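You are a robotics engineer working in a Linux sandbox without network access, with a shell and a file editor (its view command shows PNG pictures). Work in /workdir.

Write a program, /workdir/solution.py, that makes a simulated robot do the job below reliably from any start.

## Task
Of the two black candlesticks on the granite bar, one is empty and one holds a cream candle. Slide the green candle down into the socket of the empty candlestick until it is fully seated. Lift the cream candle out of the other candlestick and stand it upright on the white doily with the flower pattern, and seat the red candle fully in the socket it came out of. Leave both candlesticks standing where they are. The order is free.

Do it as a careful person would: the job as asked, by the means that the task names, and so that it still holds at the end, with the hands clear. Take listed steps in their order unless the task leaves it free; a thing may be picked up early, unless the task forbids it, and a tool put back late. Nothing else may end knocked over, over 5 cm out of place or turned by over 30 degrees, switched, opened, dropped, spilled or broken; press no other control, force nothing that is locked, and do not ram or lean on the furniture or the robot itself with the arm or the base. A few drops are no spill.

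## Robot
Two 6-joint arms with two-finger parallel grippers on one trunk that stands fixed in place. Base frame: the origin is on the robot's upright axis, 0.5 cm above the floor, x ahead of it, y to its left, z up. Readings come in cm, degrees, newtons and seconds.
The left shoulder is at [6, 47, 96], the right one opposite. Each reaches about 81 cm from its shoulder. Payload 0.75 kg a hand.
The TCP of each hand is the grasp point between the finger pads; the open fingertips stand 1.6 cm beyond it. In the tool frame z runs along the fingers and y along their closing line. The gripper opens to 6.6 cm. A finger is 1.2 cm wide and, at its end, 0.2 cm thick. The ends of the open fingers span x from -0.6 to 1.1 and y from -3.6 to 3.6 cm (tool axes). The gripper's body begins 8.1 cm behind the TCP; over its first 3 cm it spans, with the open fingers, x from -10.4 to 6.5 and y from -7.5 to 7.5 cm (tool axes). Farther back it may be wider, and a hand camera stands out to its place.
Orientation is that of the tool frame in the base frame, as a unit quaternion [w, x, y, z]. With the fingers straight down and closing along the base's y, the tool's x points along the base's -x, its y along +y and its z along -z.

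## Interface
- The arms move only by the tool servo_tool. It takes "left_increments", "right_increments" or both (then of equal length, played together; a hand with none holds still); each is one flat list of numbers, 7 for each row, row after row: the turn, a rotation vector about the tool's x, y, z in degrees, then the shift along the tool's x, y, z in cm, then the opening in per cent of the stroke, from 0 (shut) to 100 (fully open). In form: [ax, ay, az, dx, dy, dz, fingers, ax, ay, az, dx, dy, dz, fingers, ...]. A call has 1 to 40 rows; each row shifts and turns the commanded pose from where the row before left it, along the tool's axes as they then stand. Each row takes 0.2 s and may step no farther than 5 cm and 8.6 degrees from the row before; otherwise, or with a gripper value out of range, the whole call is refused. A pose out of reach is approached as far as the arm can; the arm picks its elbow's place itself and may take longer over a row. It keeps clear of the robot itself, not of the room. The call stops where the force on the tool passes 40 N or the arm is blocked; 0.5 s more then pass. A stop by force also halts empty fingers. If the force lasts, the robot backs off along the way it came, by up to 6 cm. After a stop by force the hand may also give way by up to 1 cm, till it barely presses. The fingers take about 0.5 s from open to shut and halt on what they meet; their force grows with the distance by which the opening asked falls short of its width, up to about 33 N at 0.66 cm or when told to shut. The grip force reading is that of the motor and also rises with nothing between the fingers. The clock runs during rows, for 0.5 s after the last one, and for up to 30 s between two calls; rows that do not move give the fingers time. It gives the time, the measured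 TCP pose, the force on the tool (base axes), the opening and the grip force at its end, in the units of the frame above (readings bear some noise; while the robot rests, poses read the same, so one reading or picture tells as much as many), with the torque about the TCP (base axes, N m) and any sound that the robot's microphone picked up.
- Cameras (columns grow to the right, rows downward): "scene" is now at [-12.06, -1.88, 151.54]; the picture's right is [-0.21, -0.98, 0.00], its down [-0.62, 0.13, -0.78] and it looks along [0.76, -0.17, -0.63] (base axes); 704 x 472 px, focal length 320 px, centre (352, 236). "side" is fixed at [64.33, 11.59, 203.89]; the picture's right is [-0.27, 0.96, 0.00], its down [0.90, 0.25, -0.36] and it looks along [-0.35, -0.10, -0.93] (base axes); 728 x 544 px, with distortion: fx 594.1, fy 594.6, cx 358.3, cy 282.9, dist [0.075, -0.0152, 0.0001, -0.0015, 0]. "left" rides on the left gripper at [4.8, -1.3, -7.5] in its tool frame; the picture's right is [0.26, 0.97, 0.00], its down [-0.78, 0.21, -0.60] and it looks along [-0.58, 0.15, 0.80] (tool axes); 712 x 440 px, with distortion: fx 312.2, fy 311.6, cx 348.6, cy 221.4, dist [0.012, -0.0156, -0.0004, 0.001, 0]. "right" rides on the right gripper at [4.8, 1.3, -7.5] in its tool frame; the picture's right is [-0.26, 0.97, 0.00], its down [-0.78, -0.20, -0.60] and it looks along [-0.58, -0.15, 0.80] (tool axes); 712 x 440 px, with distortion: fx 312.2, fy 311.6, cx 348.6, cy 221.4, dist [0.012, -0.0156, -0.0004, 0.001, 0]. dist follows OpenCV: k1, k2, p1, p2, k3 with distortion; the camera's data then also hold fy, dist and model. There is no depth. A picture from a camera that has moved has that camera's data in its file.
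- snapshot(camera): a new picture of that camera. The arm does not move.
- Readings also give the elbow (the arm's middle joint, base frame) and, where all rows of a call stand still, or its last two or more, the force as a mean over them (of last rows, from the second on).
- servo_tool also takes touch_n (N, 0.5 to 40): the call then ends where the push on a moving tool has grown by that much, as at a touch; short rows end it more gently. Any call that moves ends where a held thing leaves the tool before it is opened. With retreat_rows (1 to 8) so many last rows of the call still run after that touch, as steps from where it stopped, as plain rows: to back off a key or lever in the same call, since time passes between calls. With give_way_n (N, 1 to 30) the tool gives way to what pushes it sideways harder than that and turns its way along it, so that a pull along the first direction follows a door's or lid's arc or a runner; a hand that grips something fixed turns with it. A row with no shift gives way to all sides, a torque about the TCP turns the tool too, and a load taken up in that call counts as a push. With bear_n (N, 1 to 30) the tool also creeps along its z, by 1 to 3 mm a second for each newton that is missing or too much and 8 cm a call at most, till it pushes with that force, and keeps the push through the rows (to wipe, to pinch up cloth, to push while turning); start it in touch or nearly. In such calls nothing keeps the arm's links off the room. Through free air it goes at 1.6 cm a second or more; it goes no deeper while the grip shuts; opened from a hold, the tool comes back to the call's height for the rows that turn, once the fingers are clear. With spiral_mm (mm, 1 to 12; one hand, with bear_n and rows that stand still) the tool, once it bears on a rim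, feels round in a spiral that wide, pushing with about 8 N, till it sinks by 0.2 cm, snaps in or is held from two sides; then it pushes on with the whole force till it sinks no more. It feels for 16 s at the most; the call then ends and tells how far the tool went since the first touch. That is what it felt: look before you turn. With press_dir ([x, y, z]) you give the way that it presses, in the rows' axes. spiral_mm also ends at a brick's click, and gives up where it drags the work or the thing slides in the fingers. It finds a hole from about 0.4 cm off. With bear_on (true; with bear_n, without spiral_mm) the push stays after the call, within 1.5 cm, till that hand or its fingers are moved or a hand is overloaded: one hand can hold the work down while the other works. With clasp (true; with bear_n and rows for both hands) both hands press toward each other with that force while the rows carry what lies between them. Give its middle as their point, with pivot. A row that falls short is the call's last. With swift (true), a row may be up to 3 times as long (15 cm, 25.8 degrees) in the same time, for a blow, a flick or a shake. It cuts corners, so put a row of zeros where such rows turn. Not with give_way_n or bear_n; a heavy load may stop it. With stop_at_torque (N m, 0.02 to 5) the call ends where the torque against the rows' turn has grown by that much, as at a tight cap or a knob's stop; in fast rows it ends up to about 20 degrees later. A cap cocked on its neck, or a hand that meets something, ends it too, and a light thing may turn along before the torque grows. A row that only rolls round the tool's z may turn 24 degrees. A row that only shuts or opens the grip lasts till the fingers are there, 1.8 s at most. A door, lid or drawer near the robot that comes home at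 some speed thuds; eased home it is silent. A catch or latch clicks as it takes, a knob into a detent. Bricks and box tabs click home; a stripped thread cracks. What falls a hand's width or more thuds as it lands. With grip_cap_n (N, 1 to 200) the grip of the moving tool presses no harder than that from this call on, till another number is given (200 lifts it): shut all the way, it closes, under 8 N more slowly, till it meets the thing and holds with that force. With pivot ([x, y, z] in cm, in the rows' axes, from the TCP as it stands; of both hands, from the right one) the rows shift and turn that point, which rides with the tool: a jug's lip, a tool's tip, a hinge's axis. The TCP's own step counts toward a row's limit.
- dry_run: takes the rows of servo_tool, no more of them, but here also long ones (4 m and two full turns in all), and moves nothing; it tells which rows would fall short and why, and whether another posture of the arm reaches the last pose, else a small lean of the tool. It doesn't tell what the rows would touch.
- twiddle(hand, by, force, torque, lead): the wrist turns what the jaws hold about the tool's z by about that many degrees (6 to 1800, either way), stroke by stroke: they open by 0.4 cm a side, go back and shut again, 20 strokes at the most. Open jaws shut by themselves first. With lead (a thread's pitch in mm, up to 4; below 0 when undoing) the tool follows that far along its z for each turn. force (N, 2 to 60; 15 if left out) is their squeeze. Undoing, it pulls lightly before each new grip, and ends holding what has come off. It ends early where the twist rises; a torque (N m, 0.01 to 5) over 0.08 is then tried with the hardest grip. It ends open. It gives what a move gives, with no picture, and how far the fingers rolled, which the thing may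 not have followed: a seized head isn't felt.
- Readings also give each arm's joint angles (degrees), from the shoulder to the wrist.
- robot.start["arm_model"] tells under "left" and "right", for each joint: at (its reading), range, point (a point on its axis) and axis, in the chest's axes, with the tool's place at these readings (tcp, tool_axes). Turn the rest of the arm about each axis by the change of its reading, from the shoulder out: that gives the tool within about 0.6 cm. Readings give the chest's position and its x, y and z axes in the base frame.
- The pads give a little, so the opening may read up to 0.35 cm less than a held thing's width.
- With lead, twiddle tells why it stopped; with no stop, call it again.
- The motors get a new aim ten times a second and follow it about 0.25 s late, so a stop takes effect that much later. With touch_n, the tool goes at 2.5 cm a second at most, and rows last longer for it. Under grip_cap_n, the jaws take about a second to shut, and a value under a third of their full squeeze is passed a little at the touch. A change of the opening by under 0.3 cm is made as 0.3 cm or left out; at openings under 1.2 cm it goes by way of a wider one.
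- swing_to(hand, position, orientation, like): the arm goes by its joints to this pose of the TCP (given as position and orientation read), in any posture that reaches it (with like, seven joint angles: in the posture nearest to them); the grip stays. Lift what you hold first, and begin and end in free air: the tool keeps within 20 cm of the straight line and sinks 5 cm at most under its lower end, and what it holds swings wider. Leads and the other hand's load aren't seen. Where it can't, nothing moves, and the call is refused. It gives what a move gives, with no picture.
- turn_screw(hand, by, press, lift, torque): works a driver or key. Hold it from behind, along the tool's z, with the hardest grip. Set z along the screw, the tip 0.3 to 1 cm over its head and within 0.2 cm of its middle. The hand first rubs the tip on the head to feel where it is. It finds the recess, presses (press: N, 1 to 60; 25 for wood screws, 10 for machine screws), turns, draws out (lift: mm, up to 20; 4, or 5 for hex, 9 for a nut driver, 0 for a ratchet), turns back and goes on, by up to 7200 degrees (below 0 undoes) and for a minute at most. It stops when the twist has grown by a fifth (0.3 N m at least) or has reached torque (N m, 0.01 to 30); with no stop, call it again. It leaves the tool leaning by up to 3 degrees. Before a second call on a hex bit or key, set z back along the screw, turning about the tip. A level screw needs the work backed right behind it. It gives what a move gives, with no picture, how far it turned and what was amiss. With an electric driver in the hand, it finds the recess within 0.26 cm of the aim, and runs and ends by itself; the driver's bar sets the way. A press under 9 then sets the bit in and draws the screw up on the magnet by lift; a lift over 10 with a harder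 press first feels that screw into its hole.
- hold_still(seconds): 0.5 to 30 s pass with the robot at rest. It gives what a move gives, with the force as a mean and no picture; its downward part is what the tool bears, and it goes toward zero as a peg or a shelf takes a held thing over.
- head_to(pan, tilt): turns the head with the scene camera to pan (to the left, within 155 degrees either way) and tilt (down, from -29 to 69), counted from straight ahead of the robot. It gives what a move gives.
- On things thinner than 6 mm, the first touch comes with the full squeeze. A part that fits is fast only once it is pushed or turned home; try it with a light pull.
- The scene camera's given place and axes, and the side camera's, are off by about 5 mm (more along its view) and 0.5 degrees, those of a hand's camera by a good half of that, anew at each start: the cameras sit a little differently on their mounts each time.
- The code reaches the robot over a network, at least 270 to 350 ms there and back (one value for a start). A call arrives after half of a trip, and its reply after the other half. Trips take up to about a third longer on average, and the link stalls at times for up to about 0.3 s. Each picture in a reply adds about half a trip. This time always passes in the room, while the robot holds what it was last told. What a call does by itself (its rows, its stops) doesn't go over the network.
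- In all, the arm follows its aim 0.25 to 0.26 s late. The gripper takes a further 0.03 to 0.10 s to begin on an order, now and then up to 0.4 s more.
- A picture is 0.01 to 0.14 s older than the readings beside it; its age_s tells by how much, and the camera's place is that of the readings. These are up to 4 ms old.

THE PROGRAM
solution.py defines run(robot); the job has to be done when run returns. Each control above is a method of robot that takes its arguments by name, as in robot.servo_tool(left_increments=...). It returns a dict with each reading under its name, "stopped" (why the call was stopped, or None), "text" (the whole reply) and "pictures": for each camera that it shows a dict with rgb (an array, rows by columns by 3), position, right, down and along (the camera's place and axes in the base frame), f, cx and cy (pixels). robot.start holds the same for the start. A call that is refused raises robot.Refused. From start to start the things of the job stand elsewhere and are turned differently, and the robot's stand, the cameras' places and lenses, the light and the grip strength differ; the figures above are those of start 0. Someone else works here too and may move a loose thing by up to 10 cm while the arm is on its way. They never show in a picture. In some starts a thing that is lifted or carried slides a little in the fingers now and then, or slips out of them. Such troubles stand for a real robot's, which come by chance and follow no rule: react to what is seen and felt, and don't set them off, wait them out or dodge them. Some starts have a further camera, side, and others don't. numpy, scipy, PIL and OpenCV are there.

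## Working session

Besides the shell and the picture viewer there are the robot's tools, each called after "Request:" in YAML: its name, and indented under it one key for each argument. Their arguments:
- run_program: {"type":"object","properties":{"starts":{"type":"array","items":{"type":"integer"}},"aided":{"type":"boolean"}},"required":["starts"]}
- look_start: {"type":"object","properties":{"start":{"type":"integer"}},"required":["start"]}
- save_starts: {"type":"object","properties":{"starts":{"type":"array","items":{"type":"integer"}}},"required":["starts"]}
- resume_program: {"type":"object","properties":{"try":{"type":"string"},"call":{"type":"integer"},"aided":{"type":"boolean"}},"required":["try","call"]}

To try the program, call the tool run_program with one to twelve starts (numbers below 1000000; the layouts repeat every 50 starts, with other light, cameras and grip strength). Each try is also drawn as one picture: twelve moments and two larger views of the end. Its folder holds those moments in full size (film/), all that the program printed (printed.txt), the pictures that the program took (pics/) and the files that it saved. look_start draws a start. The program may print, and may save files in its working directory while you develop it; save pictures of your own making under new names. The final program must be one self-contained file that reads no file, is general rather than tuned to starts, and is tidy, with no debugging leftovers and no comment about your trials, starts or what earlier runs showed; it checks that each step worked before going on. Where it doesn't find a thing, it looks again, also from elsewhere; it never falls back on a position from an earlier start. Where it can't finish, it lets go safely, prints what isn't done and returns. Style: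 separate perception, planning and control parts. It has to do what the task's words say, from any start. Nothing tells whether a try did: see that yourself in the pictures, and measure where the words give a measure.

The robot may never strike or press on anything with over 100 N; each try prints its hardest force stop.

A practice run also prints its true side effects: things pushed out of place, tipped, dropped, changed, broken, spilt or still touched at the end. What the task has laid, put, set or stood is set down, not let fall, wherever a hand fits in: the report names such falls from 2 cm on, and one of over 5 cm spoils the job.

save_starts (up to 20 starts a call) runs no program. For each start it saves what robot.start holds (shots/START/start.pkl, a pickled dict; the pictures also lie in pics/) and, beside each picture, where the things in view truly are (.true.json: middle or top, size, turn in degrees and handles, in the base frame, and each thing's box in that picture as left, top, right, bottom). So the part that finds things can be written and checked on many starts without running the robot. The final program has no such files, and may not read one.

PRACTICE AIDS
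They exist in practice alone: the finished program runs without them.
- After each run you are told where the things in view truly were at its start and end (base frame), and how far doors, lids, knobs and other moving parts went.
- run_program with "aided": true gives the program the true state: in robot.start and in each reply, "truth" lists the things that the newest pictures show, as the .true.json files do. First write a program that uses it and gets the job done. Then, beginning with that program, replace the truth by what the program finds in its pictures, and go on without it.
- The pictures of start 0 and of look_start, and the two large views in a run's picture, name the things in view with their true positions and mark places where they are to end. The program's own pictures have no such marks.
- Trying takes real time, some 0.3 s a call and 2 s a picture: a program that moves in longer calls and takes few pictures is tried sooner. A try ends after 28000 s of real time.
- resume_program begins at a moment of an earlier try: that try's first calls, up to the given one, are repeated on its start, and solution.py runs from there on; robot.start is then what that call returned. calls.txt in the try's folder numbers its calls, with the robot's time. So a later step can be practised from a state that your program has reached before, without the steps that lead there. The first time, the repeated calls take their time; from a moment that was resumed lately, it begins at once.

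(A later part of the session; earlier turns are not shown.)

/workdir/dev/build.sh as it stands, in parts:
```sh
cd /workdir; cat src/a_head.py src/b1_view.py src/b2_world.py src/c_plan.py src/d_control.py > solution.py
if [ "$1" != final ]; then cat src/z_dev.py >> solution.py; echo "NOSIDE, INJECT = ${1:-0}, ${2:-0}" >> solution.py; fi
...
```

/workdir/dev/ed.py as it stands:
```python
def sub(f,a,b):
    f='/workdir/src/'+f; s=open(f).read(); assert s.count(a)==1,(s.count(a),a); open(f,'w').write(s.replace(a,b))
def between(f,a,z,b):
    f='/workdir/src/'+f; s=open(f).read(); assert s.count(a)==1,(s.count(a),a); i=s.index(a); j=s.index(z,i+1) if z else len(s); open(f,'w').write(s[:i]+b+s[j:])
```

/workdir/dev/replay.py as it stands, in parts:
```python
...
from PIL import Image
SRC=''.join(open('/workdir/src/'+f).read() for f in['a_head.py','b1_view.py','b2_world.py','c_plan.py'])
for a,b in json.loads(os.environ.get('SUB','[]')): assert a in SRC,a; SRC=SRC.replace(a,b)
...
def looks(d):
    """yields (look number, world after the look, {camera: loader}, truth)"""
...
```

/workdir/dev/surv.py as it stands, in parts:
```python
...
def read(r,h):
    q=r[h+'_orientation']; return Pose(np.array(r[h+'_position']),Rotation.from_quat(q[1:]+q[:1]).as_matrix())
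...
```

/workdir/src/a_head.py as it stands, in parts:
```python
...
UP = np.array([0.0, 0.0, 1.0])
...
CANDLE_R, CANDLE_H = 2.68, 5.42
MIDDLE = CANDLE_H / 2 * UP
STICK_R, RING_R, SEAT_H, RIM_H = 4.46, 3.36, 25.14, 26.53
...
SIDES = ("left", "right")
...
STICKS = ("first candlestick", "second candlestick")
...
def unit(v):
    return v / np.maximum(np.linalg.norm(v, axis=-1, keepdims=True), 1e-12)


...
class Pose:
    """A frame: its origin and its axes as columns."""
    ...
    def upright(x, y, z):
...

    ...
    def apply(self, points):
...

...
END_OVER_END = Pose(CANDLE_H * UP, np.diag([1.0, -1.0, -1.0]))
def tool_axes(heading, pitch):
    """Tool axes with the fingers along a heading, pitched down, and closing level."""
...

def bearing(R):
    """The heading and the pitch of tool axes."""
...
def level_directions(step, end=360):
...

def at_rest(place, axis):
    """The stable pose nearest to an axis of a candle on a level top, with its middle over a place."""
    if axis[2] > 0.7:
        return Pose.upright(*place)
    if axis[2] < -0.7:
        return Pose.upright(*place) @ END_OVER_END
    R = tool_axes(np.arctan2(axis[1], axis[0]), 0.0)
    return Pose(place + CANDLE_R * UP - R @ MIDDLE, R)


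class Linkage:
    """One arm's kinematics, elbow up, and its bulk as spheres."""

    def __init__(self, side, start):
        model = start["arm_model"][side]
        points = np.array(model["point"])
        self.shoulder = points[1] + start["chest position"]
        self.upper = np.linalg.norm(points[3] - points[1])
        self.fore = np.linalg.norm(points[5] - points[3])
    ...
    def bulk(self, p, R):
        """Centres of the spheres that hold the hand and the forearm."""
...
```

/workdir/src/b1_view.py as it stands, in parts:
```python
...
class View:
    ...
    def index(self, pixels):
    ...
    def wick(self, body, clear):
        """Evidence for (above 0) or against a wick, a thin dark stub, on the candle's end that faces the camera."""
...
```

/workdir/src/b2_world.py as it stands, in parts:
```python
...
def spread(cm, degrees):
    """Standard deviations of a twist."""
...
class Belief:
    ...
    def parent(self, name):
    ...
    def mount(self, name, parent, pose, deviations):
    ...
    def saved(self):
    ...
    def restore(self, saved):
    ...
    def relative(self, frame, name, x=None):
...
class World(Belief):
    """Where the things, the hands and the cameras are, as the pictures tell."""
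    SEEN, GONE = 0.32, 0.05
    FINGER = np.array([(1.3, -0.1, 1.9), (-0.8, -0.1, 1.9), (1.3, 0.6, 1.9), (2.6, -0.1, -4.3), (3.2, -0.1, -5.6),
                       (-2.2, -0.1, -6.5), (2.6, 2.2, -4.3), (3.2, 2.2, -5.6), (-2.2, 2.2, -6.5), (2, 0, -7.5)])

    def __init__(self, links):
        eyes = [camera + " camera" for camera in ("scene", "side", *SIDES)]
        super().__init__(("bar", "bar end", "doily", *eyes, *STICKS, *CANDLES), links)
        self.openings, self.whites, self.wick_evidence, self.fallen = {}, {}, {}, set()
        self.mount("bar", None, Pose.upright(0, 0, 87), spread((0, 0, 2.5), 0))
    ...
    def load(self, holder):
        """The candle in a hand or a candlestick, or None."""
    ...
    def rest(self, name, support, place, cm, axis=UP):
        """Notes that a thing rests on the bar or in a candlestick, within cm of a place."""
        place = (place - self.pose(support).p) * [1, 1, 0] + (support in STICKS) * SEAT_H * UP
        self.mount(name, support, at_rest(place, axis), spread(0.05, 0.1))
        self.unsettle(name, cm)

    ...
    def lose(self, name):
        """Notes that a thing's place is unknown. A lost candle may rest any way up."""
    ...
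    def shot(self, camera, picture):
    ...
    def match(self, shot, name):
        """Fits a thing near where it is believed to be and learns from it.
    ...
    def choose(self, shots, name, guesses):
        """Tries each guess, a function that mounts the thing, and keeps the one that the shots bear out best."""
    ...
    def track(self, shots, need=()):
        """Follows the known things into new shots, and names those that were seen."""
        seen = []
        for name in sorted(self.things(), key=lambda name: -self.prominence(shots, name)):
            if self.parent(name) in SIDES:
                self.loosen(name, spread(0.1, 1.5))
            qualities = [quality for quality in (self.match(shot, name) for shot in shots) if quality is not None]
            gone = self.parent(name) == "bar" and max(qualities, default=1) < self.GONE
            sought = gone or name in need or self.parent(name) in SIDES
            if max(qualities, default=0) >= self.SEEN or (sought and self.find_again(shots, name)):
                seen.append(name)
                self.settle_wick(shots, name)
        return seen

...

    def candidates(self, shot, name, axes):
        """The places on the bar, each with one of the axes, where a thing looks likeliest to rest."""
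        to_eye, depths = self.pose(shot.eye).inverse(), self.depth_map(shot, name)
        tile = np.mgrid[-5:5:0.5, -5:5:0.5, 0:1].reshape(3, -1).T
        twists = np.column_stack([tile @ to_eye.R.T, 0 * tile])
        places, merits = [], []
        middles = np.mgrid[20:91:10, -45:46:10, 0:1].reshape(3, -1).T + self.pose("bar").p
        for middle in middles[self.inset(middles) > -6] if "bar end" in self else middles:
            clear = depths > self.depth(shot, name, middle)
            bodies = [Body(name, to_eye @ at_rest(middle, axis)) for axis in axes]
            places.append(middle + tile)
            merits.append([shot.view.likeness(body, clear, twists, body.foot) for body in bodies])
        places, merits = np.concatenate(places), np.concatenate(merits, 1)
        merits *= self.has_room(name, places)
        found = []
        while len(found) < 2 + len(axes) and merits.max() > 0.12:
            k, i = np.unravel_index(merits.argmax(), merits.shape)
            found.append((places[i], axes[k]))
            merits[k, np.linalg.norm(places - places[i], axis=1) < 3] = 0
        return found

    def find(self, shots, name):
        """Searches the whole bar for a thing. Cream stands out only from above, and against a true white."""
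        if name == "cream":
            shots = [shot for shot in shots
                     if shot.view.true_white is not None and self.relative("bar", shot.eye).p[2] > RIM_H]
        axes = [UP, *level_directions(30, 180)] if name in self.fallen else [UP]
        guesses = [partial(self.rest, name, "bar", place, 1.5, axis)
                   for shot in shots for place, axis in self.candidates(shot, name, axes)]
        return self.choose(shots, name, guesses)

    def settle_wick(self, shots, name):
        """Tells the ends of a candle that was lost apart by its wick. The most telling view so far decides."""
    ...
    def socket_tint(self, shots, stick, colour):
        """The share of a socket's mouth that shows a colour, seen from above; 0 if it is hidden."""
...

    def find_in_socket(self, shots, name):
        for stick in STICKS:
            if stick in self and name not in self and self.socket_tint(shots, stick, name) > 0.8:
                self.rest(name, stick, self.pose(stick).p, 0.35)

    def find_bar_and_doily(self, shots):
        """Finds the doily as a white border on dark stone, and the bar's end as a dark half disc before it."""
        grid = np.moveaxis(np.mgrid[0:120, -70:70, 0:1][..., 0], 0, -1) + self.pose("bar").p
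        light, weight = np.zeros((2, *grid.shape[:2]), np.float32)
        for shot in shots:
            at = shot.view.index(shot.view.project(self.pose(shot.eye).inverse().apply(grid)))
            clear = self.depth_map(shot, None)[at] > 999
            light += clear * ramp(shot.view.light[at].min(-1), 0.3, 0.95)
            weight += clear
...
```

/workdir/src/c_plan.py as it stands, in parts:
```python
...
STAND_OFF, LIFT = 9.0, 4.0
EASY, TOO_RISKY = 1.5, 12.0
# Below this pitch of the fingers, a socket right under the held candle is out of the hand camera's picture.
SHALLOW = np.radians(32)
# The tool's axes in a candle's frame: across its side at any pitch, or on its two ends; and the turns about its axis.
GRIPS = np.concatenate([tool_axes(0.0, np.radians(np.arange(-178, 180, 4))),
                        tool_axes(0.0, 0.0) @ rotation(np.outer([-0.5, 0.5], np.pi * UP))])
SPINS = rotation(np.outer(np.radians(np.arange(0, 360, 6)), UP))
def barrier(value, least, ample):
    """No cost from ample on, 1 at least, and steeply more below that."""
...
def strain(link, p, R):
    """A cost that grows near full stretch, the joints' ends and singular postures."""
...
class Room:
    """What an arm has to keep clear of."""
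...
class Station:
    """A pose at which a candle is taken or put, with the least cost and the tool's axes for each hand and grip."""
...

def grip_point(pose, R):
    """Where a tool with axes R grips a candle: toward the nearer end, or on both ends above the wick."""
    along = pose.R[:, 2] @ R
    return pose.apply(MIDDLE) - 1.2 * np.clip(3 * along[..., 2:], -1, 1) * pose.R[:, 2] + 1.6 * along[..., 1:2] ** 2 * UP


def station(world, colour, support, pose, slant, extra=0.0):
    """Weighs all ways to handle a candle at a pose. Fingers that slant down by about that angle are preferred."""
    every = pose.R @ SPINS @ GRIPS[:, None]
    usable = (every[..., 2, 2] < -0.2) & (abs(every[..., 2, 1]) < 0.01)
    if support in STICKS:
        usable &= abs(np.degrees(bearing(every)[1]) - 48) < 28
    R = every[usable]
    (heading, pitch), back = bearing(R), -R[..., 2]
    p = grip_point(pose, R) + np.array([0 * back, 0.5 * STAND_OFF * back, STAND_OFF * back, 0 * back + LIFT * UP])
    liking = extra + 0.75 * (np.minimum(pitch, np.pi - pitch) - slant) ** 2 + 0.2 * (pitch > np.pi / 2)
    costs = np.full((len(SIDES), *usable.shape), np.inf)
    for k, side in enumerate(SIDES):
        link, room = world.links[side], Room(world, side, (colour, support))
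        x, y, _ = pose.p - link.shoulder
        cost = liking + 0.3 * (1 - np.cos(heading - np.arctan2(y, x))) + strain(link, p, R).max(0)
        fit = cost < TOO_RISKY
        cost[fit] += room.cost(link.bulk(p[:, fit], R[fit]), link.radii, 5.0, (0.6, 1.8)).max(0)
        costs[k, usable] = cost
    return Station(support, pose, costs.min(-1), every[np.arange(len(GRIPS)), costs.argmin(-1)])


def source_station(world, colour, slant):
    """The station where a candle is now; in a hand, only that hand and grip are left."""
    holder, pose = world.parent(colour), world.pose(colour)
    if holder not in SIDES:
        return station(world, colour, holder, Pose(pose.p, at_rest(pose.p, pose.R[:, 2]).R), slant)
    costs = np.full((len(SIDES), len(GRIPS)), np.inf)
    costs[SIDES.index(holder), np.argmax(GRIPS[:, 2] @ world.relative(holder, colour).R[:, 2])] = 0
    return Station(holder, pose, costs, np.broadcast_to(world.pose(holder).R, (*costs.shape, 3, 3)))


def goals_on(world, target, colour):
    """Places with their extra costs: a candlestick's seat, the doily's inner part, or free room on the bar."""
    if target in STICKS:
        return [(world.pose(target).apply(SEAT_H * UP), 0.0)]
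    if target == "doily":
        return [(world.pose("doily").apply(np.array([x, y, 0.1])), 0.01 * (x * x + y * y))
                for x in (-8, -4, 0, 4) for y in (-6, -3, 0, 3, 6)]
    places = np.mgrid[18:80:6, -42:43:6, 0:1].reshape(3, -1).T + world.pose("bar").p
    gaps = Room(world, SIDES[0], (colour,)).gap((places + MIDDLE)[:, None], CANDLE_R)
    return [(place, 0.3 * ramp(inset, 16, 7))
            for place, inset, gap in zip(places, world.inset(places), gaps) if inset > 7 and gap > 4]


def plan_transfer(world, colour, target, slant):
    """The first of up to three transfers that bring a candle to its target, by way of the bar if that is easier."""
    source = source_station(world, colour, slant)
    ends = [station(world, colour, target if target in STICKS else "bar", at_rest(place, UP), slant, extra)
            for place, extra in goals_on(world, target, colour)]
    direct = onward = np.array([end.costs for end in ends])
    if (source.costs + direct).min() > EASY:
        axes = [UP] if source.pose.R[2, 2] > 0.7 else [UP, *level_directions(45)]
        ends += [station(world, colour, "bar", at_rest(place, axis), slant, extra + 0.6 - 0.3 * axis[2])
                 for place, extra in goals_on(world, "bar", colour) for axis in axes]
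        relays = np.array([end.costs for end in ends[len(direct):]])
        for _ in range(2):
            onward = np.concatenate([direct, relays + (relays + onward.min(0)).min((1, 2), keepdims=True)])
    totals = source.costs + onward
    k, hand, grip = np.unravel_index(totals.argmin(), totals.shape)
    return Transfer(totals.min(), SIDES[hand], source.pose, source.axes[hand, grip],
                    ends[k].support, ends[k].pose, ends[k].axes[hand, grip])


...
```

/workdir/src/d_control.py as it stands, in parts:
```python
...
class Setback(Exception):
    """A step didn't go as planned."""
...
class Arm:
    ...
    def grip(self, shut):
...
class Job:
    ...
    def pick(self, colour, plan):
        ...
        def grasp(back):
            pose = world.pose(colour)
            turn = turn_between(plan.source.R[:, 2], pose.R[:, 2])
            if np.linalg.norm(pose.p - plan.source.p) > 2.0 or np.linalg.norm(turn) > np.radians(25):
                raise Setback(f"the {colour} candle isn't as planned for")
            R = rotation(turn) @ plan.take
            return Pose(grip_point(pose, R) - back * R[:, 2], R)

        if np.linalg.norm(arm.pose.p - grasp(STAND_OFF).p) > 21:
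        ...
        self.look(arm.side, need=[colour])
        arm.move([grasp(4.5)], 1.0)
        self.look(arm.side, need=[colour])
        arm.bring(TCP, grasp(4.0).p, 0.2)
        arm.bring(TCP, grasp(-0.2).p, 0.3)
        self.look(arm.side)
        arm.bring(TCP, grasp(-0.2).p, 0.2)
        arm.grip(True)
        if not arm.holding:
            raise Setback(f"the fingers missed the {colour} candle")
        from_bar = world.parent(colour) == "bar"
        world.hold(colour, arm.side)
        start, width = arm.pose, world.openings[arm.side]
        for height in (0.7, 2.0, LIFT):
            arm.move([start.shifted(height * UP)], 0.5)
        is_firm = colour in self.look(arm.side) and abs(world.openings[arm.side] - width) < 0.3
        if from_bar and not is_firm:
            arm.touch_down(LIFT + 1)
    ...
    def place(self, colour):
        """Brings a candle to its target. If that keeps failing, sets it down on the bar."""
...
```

View /workdir/dev/m.png

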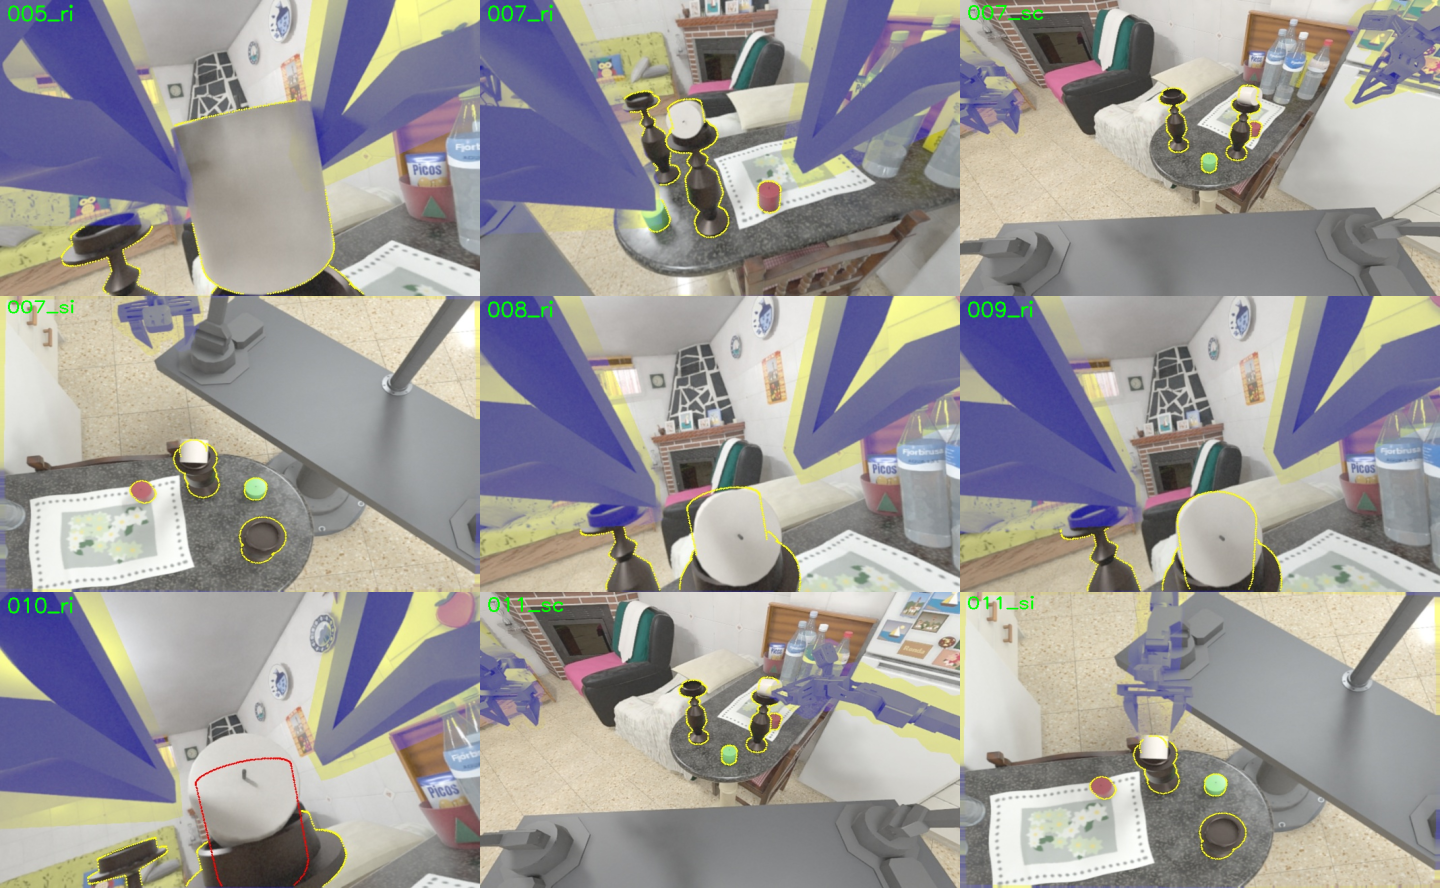

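```bash
cd /workdir && cat dev/seg.py; sed -n 20,140p runs/016_start22/dev.txt | sed 's/fi\[[^]]*\] //; s/ gr\[.*//' | cut -c1-200 | grep -v "route\|move"
```

```text
import sys,re
# seg.py RUN first last [names]
a,b=int(sys.argv[2]),int(sys.argv[3]); keep=sys.argv[4].split(',') if len(sys.argv)>4 else []; n=0
for l in open('runs/%s/dev.txt'%sys.argv[1]):
    l=l.rstrip(); m=re.match(r'(?:LOOK \d+ call|   move|   trim|   sink) (\d+)',l)
    if m: n=int(m[1])
    if a<=n<=b:
        if l.startswith('     err'):
            if not keep: continue
            l='  err '+' '.join(x for x in re.findall(r'\w+\[[^\]]*\](?: tilt \S+)?',l) if x[:2] in keep+['TR'])+(l[l.index('[(['):] if '[([' in l else '')
        if l.startswith('     seated') and not any(k in l for k in keep): continue
        print(re.sub(r'array|(?<=[ \[]) +','',l)[:230])
LOOK 4 call 12 t=24 se/ri 0.59, cr/ri 0.61, fi/ri 0.61
     err se[-0.06 -0.03  0.23] cr[-0.07 -0.03  0.23] tilt 0/0
     seated cream [0.   0.01 0.04]
   grip True 5.26
LOOK 5 call 17 t=32 cr/ri 0.74, fi/ri 0.77, se/ri 0.62
     err se[ 0.02 -0.02  0.2 ] cr[-0.04 -0.06  0.18] tilt 1/1
     held [0.09 0.14 3.66] pitch 41.6 roll -0.3 [array([0.16, 0.01, 4.13])]
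## Setback: stopped in row 6 (right hand): the held thing left the tool; the commanded pose is now the measured one
   grip False 6.59
LOOK 6 call 23 t=42 se/ri 0.54, se/sc 0.67, se/si 0.39, fi/ri 0.76, fi/sc 0.70, fi/si 0.49, re/ri 0.79, re/sc 0.75, re/si 0.70, gr/ri 0.55, gr/sc 0.82, gr/si 0.80
     err se[-0.08 -0.12  0.25]
LOOK 7 call 23 t=42 
     err se[-0.08 -0.12  0.25] cr[ 0.42  0.18 -0.5 ] tilt 0/71
PLAN cream right cost 0.18 [36. 42.] [30. 42.] bar [ 72.06 -27.57  87.21] axes [0. 0. 1.] [0. 0. 1.]
LOOK 8 call 25 t=49 cr/ri 0.34, cr/ri 0.36, se/ri 0.54, fi/ri 0.82
     err se[-0.07 -0.13  0.23] cr[ 0.3   0.28 -0.6 ] tilt 180/71
     seated cream [-0.13  0.11  5.42]
## Setback: the cream candle isn't as planned for
PLAN cream right cost 8.06 [36. 42.] [-135.  132.] bar [ 64.08 -37.92  89.77] axes [ 0.  0. -1.] [ 0.71  0.71 -0.  ]
LOOK 9 call 27 t=54 cr/ri 0.32, cr/ri 0.48, cr/ri 0.54, se/ri 0.60, fi/ri 0.81
     err se[-0.07 -0.13  0.24] cr[ 0.14 -0.22 -1.1 ] tilt 160/71
     seated cream [-0.95 -1.08  4.74]
LOOK 10 call 29 t=58 cr/ri 0.12, cr/ri 0.18, se/ri 0.57, fi/ri 0.59
     err se[-0.09 -0.12  0.27] cr[ 0.13 -0.2  -1.07] tilt 160/71
## Setback: cream: not seen where it should be
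LOOK 11 call 31 t=58 
     err se[-0.09 -0.12  0.27] cr[ 0.41  0.18 -0.48] tilt 0/71
PLAN cream right cost 0.18 [36. 42.] [30. 42.] bar [ 72.06 -27.57  87.22] axes [0. 0. 1.] [0. 0. 1.]
LOOK 12 call 33 t=64 cr/ri 0.27, cr/ri 0.33, cr/ri 0.29, se/ri 0.61, fi/ri 0.82
     err se[-0.07 -0.11  0.27] cr[ 0.11 -0.31 -1.05] tilt 18/71
     seated cream [ 0.19  0.18 -0.43]
LOOK 13 call 35 t=68 se/ri 0.63, cr/ri 0.12, cr/ri 0.17, fi/ri 0.61
     err se[-0.06 -0.1   0.27] cr[ 0.12 -0.3  -1.04] tilt 18/71
## Setback: cream: not seen where it should be
LOOK 14 call 37 t=68 
     err se[-0.06 -0.1   0.27] cr[ 0.43  0.2  -0.48] tilt 0/71
PLAN cream right cost 0.19 [36. 42.] [30. 42.] bar [ 72.06 -27.57  87.23] axes [0. 0. 1.] [0. 0. 1.]
LOOK 15 call 39 t=74 cr/ri 0.29, cr/ri 0.31, se/ri 0.56, fi/ri 0.83
     err se[-0.05 -0.1   0.28] cr[ 0.45  0.21 -0.47] tilt 0/71
## Setback: cream: not seen where it should be
LOOK 16 call 41 t=74 
     err se[-0.05 -0.1   0.28] cr[ 0.45  0.21 -0.47] tilt 0/71
PLAN cream right cost 0.23 [36. 46.] [30. 46.] bar [ 72.06 -27.57  87.24] axes [0. 0. 1.] [0. 0. 1.]
LOOK 17 call 43 t=79 cr/ri 0.25, cr/ri 0.29, se/ri 0.47, fi/ri 0.84
     err se[-0.04 -0.09  0.29] cr[ 0.46  0.21 -0.46] tilt 0/71
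## Setback: cream: not seen where it should be
LOOK 18 call 45 t=79 
     err se[-0.04 -0.09  0.29] cr[ 0.46  0.21 -0.46] tilt 0/71
PLAN cream right cost 0.18 [36. 42.] [30. 42.] bar [ 72.06 -27.57  87.24] axes [0. 0. 1.] [0. 0. 1.]
LOOK 19 call 47 t=85 cr/ri 0.36, cr/ri 0.38, se/ri 0.55, fi/ri 0.83
     err se[-0.04 -0.08  0.29] cr[ 0.26  0.34 -0.54] tilt 180/71
     seated cream [-0.19  0.12  5.42]
## Setback: the cream candle isn't as planned for
PLAN cream right cost 8.12 [36. 42.] [-135.  132.] bar [ 64.08 -37.92  89.82] axes [ 0.  0. -1.] [ 0.71  0.71 -0.  ]
LOOK 20 call 49 t=90 cr/ri 0.33, cr/ri 0.35, se/ri 0.55, fi/ri 0.80
     err se[-0.04 -0.09  0.29] cr[ 0.29  0.3  -0.82] tilt 179/71
     seated cream [-0.18  0.03  5.14]
LOOK 21 call 51 t=93 cr/ri 0.13, cr/ri 0.35, cr/ri 0.37, se/ri 0.40, fi/ri 0.83
     err se[-0.03 -0.08  0.28] cr[1.09 1.11 0.34] tilt 176/71
     seated cream [0.53 0.73 6.3 ]
LOOK 22 call 54 t=98 cr/ri 0.11, se/ri 0.00, se/ri 0.09, se/ri 0.02, fi/ri 0.82
     err se[-0.04 -0.09  0.27] cr[1.08 1.1  0.34] tilt 176/71
   grip True 5.19
LOOK 23 call 59 t=106 cr/ri 0.11, cr/ri 0.11, cr/ri 0.13, fi/ri 0.76, se/ri 0.00, se/ri 0.76, se/ri 0.77, se/ri 0.10
     err se[-0.04 -0.09  0.27] cr[1.12 0.98 0.24] tilt 176/71
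     held [ 0.25 -0.14  1.58] pitch -44.7 roll -0.5 [array([ 0.49,  0.81, 10.22])]
LOOK 24 call 63 t=120 cr/ri 0.24, cr/ri 0.27, cr/ri 0.18, fi/sc 0.70, se/sc 0.80, re/sc 0.76, gr/sc 0.82
     err se[-0.04 -0.09  0.26] cr[ 0.13 -0.03 -1.45] tilt 90/23
     held [ 0.25 -0.14  1.58] pitch -44.7 roll -0.5 []
   sink 64 0.40 [ 65.25 -36.73  92.96] -+++-- F5
   sink 65 0.40 [ 65.28 -36.73  92.57] -+++-- F7
   sink 66 0.40 [ 65.3  -36.71  92.23] -+++-- F7
   sink 67 0.40 [ 65.34 -36.72  91.77] -+++-- F7
   sink 68 0.40 [ 65.36 -36.72  91.4 ] -+++-- F6
   sink 69 0.40 [ 65.32 -36.72  91.02] -+++-- F5
   sink 70 0.40 [ 65.34 -36.78  90.59] -+++-- F3
   sink 71 0.40 [ 65.33 -36.8   90.24] -+++-- F4
   sink 72 0.40 [ 65.29 -36.81  89.78] -+++-- F6
   sink 73 0.40 [ 65.38 -36.78  89.39] -+++-- F6
   sink 74 0.40 [ 65.31 -36.8   89.03] -+++-- F5
   sink 75 0.40 [ 65.29 -36.79  88.72] -+++-- F7
   sink 76 0.40 [ 65.44 -36.77  88.68] -+++-- F8
   grip False 6.59
LOOK 25 call 80 t=146 cr/ri 0.16, cr/ri 0.45, cr/ri 0.49, re/ri 0.76
     err se[-0.05 -0.12  0.26] cr[2.1  3.12 0.1 ] tilt 90/0
PLAN green left cost 0.09 [-36.  34.] [-42.  34.] first candlestick [ 48.92   5.28 112.23] axes [0. 0. 1.] [0. 0. 1.]
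```

```bash
cd /workdir/dev && python3 - <<'E'
from ed import *
H,V,W,P,C='a_head.py','b1_view.py','b2_world.py','c_plan.py','d_control.py'
between(H,'def at_rest(','class Linkage','''def at_rest(place, axis, in_socket=False):
    """The stable pose nearest to an axis of a candle with its middle over a place. A socket holds it at any lean."""
    if abs(axis[2]) > (0.97 if in_socket else 0.7):
        return Pose.upright(*place) if axis[2] > 0 else Pose.upright(*place) @ END_OVER_END
    R = tool_axes(np.arctan2(axis[1], axis[0]), -np.arcsin(axis[2]) * in_socket)
    return Pose(place + (CANDLE_R + 0.8 * in_socket) * UP - R @ MIDDLE, R)


def resting_axes(in_socket):
    """Samples of the ways a fallen candle can point, its two ends taken as alike."""
    if in_socket:
        return [UP, *(unit(way + rise * UP) for rise in (0.2, 0.7, 2.2) for way in level_directions(30))]
    return [UP, *level_directions(30, 180)]


''')
sub(W,'self.mount(name, support, at_rest(place, axis), spread(0.05, 0.1))','self.mount(name, support, at_rest(place, axis, support in STICKS), spread(0.05, 0.1))')
sub(W,'SEEN, GONE = 0.32, 0.05','SURE, SEEN, GONE = 0.55, 0.32, 0.05')
between(W,'            gone = self.parent(name)','    def candidates(','''            best = max(qualities, default=0)
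            gone = self.parent(name) == "bar" and qualities and best < self.GONE
            sought = gone or name in need or self.parent(name) in SIDES
            if name in need and name in self.fallen and best < self.SURE:
                found = self.find_attitude(shots, name)
            else:
                found = best >= self.SEEN or (sought and self.find_again(shots, name))
            if found:
                seen.append(name)
                self.settle_wick(shots, name)
        return seen

    def find_again(self, shots, name):
        nudges = (1.5, 3.0) if self.parent(name) in SIDES else (1.5,)
        if self.choose(shots, name, [partial(self.unsettle, name, cm) for cm in nudges]):
            return True
        return self.parent(name) == "bar" and self.find(shots, name)

    def find_attitude(self, shots, name):
        """Tries all the ways that a candle can rest about where it is believed to be."""
        support, pose = self.parent(name), self.pose(name)
        axes = [-axis if axis @ pose.R[:, 2] < -0.7 else axis for axis in resting_axes(support in STICKS)]
        guesses = [partial(self.rest, name, support, pose.apply(MIDDLE), 1.5, axis) for axis in axes]
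        found = self.choose(shots, name, guesses)
        if self.pose(name).R[:, 2] @ pose.R[:, 2] < 0.9:
            self.wick_evidence[name] = 0.0
        return found

''')
sub(W,'axes = [UP, *level_directions(30, 180)] if name in self.fallen else [UP]','axes = resting_axes(False) if name in self.fallen else [UP]')
between(W,'    def find_in_socket(','    def find_bar_and_doily','''    def find_in_socket(self, shots, name):
        """Notes a missing candle whose colour fills a socket's mouth. A fallen one may be perched there any way up."""
        for stick in STICKS:
            share = self.socket_tint(shots, stick, name) if stick in self and name not in self else 0.0
            if share > 0.4 and not self.load(stick):
                self.rest(name, stick, self.pose(stick).p, 0.35)
                if name in self.fallen and self.find_attitude(shots, name):
                    self.settle_wick(shots, name)
                elif share < 0.8:
                    del self.mounts[name]

''')
E
cd /workdir; cat > dev/tip.py <<'E'
exec(open('/workdir/dev/replay.py').read())
import time
d=sys.argv[1]; c=sys.argv[2]; idx=eval('np.r_[%s]'%sys.argv[3]); ims=[]
for n,w,pics,truth in looks(d):
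    if n>max(idx): break
    shots=[w.shot(cam,load()) for cam,load in pics.items()]
    if n not in idx: continue
    for S in ([shots]+([[s for s in shots if s.eye[:2]!='si']] if any(s.eye[:2]=='si' for s in shots) else [])):
        sv=w.saved()
        if c in w: w.lose(c)
        w.fallen.add(c); w.wick_evidence[c]=0; t0=time.process_time()
        tint=[w.socket_tint(S,s,c) for s in STICKS]
        w.find_in_socket(S,c)
        if c not in w: 
            w.restore(sv)
            if c in w and w.parent(c) in STICKS: w.find_attitude(S,c); w.settle_wick(S,c)
        if c in w:
            T=[t for t in truth if t['name']=='votive candle']; t=min(T,key=lambda t:np.linalg.norm(t['centre']-w.pose(c).apply(MIDDLE)))
            print(n,[s.eye[:2] for s in S],np.round(tint,2),w.pose(c).R[:,2],'tilt %.0f/%d'%(np.degrees(np.arccos(w.pose(c).R[2,2])),t['tilt']),w.pose(c).apply(MIDDLE)-t['centre'],np.array([w.match(s,c) or 0 for s in S]),'wick %.2f'%w.wick_evidence[c],'%.0fs'%(time.process_time()-t0))
        else: print(n,tint,'not found')
        w.restore(sv)
E
python3 dev/tip.py runs/016_start22 cream 7:14,21
```

```text
7 ['ri', 'sc', 'si'] [0.   0.98] [-0.75 -0.58  0.32] tilt 71/71 [ 0.02 -0.12  0.17] [0.86 0.73 0.83] wick 0.00 7s
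7 ['ri', 'sc'] [0. 1.] [-0.75 -0.58  0.32] tilt 71/71 [ 0.02 -0.08  0.13] [0.84 0.72] wick 0.34 5s
8 ['ri'] [0. 1.] [-0.75 -0.58  0.33] tilt 71/71 [ 0.01 -0.13  0.22] [0.76] wick 0.43 4s
9 ['ri'] [0. 1.] [-0.75 -0.58  0.33] tilt 71/71 [ 0.03 -0.13  0.22] [0.74] wick 0.41 4s
10 ['ri'] [0. 0.] [-0.74 -0.58  0.33] tilt 70/71 [-0.03 -0.14  0.13] [0.75] wick 0.53 4s
11 ['sc', 'si'] [0.   0.95] [-0.75 -0.58  0.31] tilt 72/71 [-0.01 -0.11  0.15] [0.66 0.84] wick 0.00 4s
11 ['sc'] [0. 0.] [-0.77 -0.54  0.34] tilt 70/71 [ 0.18 -0.17  0.05] [0.67] wick 0.00 2s
12 ['ri'] [0. 1.] [-0.75 -0.58  0.33] tilt 71/71 [ 0.04 -0.09  0.25] [0.75] wick 0.47 4s
13 ['ri'] [0. 0.] [-0.74 -0.57  0.34] tilt 70/71 [ 0.03 -0.12  0.12] [0.7] wick 0.52 4s
21 ['ri'] [0. 1.] [-0.87 -0.24  0.44] tilt 64/71 [ 0.36 -0.74 -0.09] [0.79] wick 0.00 4s
```

```bash
cd /workdir/dev && python3 - <<'E'
from ed import *
H,V,W,P,C='a_head.py','b1_view.py','b2_world.py','c_plan.py','d_control.py'
between(P,'def grip_point(','def goals_on(','''def grip_point(pose, R):
    """Where a tool with axes R grips a candle: toward the nearer end, or on both ends above the wick."""
    along = pose.R[:, 2] @ R
    return pose.apply(MIDDLE) - 1.2 * np.clip(3 * along[..., 2:], -1, 1) * pose.R[:, 2] + 1.6 * along[..., 1:2] ** 2 * UP


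def needed_rise(world, support, point, R):
    """How much higher than a point the tool has to be for its fingertips to clear the bar or a socket's rim."""
    floor = world.pose(support).p[2] + RIM_H * (support in STICKS)
    return np.maximum(floor + 0.35 - point[..., 2] - (R[..., 2, :] @ FINGERTIPS.T).min(-1), 0)


def station(world, colour, support, pose, slant, extra=0.0):
    """Weighs all ways to handle a candle at a pose. Fingers that slant down by about that angle are preferred."""
    every = pose.R @ SPINS @ GRIPS[:, None]
    usable = (every[..., 2, 2] < -0.2) & (abs(every[..., 2, 1]) < (0.45 if support in STICKS else 0.01))
    if support in STICKS:
        usable &= abs(np.degrees(bearing(every)[1]) - 48) < 28
    R = every[usable]
    (heading, pitch), back, point = bearing(R), -R[..., 2], grip_point(pose, R)
    p = point + np.array([0 * back, 0.5 * STAND_OFF * back, STAND_OFF * back, 0 * back + LIFT * UP])
    liking = extra + 0.75 * (np.minimum(pitch, np.pi - pitch) - slant) ** 2 + 0.2 * (pitch > np.pi / 2)
    liking += barrier(-needed_rise(world, support, point, R), -0.8, 0.0) + 3 * R[..., 2, 1] ** 2
    costs = np.full((len(SIDES), *usable.shape), np.inf)
    for k, side in enumerate(SIDES):
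        link, room = world.links[side], Room(world, side, (colour, support))
        x, y, _ = pose.p - link.shoulder
        cost = liking + 0.3 * (1 - np.cos(heading - np.arctan2(y, x))) + strain(link, p, R).max(0)
        fit = cost < TOO_RISKY
        cost[fit] += room.cost(link.bulk(p[:, fit], R[fit]), link.radii, 5.0, (0.6, 1.8)).max(0)
        costs[k, usable] = cost
    return Station(support, pose, costs.min(-1), every[np.arange(len(GRIPS)), costs.argmin(-1)])


def source_station(world, colour, slant):
    """The station where a candle is now; in a hand, only that hand and grip are left."""
    holder, pose = world.parent(colour), world.pose(colour)
    if holder not in SIDES:
        return station(world, colour, holder, Pose(pose.p, at_rest(pose.p, pose.R[:, 2], holder in STICKS).R), slant)
    costs = np.full((len(SIDES), len(GRIPS)), np.inf)
    costs[SIDES.index(holder), np.argmax(GRIPS[:, 2] @ world.relative(holder, colour).R[:, 2])] = 0
    return Station(holder, pose, costs, np.broadcast_to(world.pose(holder).R, (*costs.shape, 3, 3)))


''')
sub(P,'''EASY, TOO_RISKY = 1.5, 12.0
''','''EASY, TOO_RISKY = 1.5, 12.0
FINGERTIPS = np.array([(x, y, 1.8) for x in (-0.6, 1.1) for y in (-3.3, 3.3)])
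''')
sub(P,'source.pose.R[2, 2] > 0.7','source.pose.R[2, 2] > 0.97')
sub(C,'''            return Pose(grip_point(pose, R) - back * R[:, 2], R)
''','''            point = grip_point(pose, R)
            return Pose(point + needed_rise(world, world.parent(colour), point, R) * UP - back * R[:, 2], R)
''')
sub(C,'''        if not arm.holding:
            raise Setback(f"the fingers missed''','''        if not 4.0 < world.openings[arm.side] < 6.0:
            arm.grip(False)
            raise Setback(f"the fingers missed''')
E
cat plantest.py two.sh
```

```text
import sys,time; sys.path.insert(0,'/workdir/dev')
from surv import *
exec(open('/workdir/src/c_plan.py').read())
def truth_world(k):
    st,T=load(k); w=make(st); w.mount('bar',None,Pose.upright(0,0,T['z']),spread(0,0))
    for n,t in((STICKS[0],'E'),(STICKS[1],'F'),('green','green'),('red','red')): w.rest(n,'bar',T[t],.1)
    w.rest('cream',STICKS[1],T['F'],.1); c=T['corners']; yaw=np.arctan2(*(c[1]-c[0])[1::-1])
    w.mount('doily','bar',Pose(c.mean(0)*[1,1,0],rotation(yaw*UP)),spread(0,0)); w.mount('bar end','bar',w.mounts['doily'][1]@Pose.upright(-25,4,0),spread(0,0)); return w
def go(w,side,end):
    ro=Router(w,side); r,poses=ro.route(w.pose(side),end); link=w.links[side]
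    q=np.array([link.joints(p) for p in in_steps([w.pose(side)]+poses,2,5)]); jump=np.degrees(abs(np.diff(q,axis=0)).max())
    w.joints[side]=link.joints(end)
    return '%.1f'%r+('/i%.0f'%min(w.inset(p.p) for p in poses) if ro.load is not None else '')+(' JUMP%d'%jump if jump>25 else '')
def simulate(w,c,t):
    out=[]
    for _ in range(4):
        p=plan_transfer(w,c,t,np.radians(46)); hp=lambda R:'%d,%d'%tuple(np.degrees(bearing(R)).round())
        out.append('%s %s %.1f (%s>%s)'%(c[0],p.side[0],p.cost,hp(p.take),hp(p.put)))
        if p.cost>TOO_RISKY: out.append('FAIL'); break
        o=SIDES[1-SIDES.index(p.side)]; v=vantages(w.links[o])[0]
        if np.linalg.norm(w.pose(o).p-v.p)>16: out.append(go(w,o,v))
        g=Pose(grip_point(w.pose(c),p.take),p.take); out.append(go(w,p.side,g.shifted(-STAND_OFF*g.R[:,2])))
        link=w.links[p.side]; w.joints[p.side]=link.joints(g); w.hold(c,p.side); w.joints[p.side]=link.joints(g.shifted(LIFT*UP))
        e=Pose(p.goal.p-p.put@w.relative(p.side,c).p,p.put); out.append(go(w,p.side,e.shifted(LIFT*UP)))
        w.joints[p.side]=link.joints(e); assert w.pose(c).R[:,2]@p.goal.R[:,2]>.99
        w.rest(c,p.support,w.pose(c).apply(MIDDLE),.1,p.goal.R[:,2]); w.joints[p.side]=link.joints(e.shifted(-STAND_OFF*e.R[:,2]))
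        if p.support==t or t=='doily' and stands_on_doily(w,c): break
        out.append('RELAY')
    return ' '.join(out)
if __name__=='__main__':
  for k in eval('np.r_[%s]'%sys.argv[1]):
    w=truth_world(k); t=time.time(); jobs=[('cream','doily'),('green',STICKS[0]),('red',STICKS[1])]
    if sys.argv[2]=='plain': print(k,' | '.join(simulate(w,*j) for j in jobs),'%.0fs'%(time.time()-t),flush=True)
    else:
        rnd=np.random.default_rng(k); i=k%3
        for c,tt in jobs[:i]: w.rest(c,tt if tt in STICKS else 'bar',w.pose(tt).p,.1)
        c=jobs[i][0]; a,b=w.pose(c).p,w.pose(jobs[i][1]).p
        while True:
            p=a+rnd.random()*(b-a)+5*rnd.standard_normal(3); p[2]=w.pose('bar').p[2]; d=w.pose('doily').inverse().apply(p)
            if Room(w,'left',(c,)).gap((p+MIDDLE)[None],CANDLE_R)>0.3 and np.hypot(min(d[0]+25,0),d[1]-4)<22: break
        w.rest(c,'bar',p,.1,level_directions(1)[rnd.integers(360)] if k%10 else -UP)
        print(k,'gap %.1f'%Room(w,'left',(c,)).gap((p+MIDDLE)[None],CANDLE_R),simulate(w,*jobs[i]),'%.0fs'%(time.time()-t),flush=True)
export OMP_NUM_THREADS=1 OPENBLAS_NUM_THREADS=1
python3 $1 0:20 $2 > /tmp/a.txt 2>&1 & python3 $1 20:40 $2 > /tmp/b.txt 2>&1; wait; cat /tmp/a.txt /tmp/b.txt
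```

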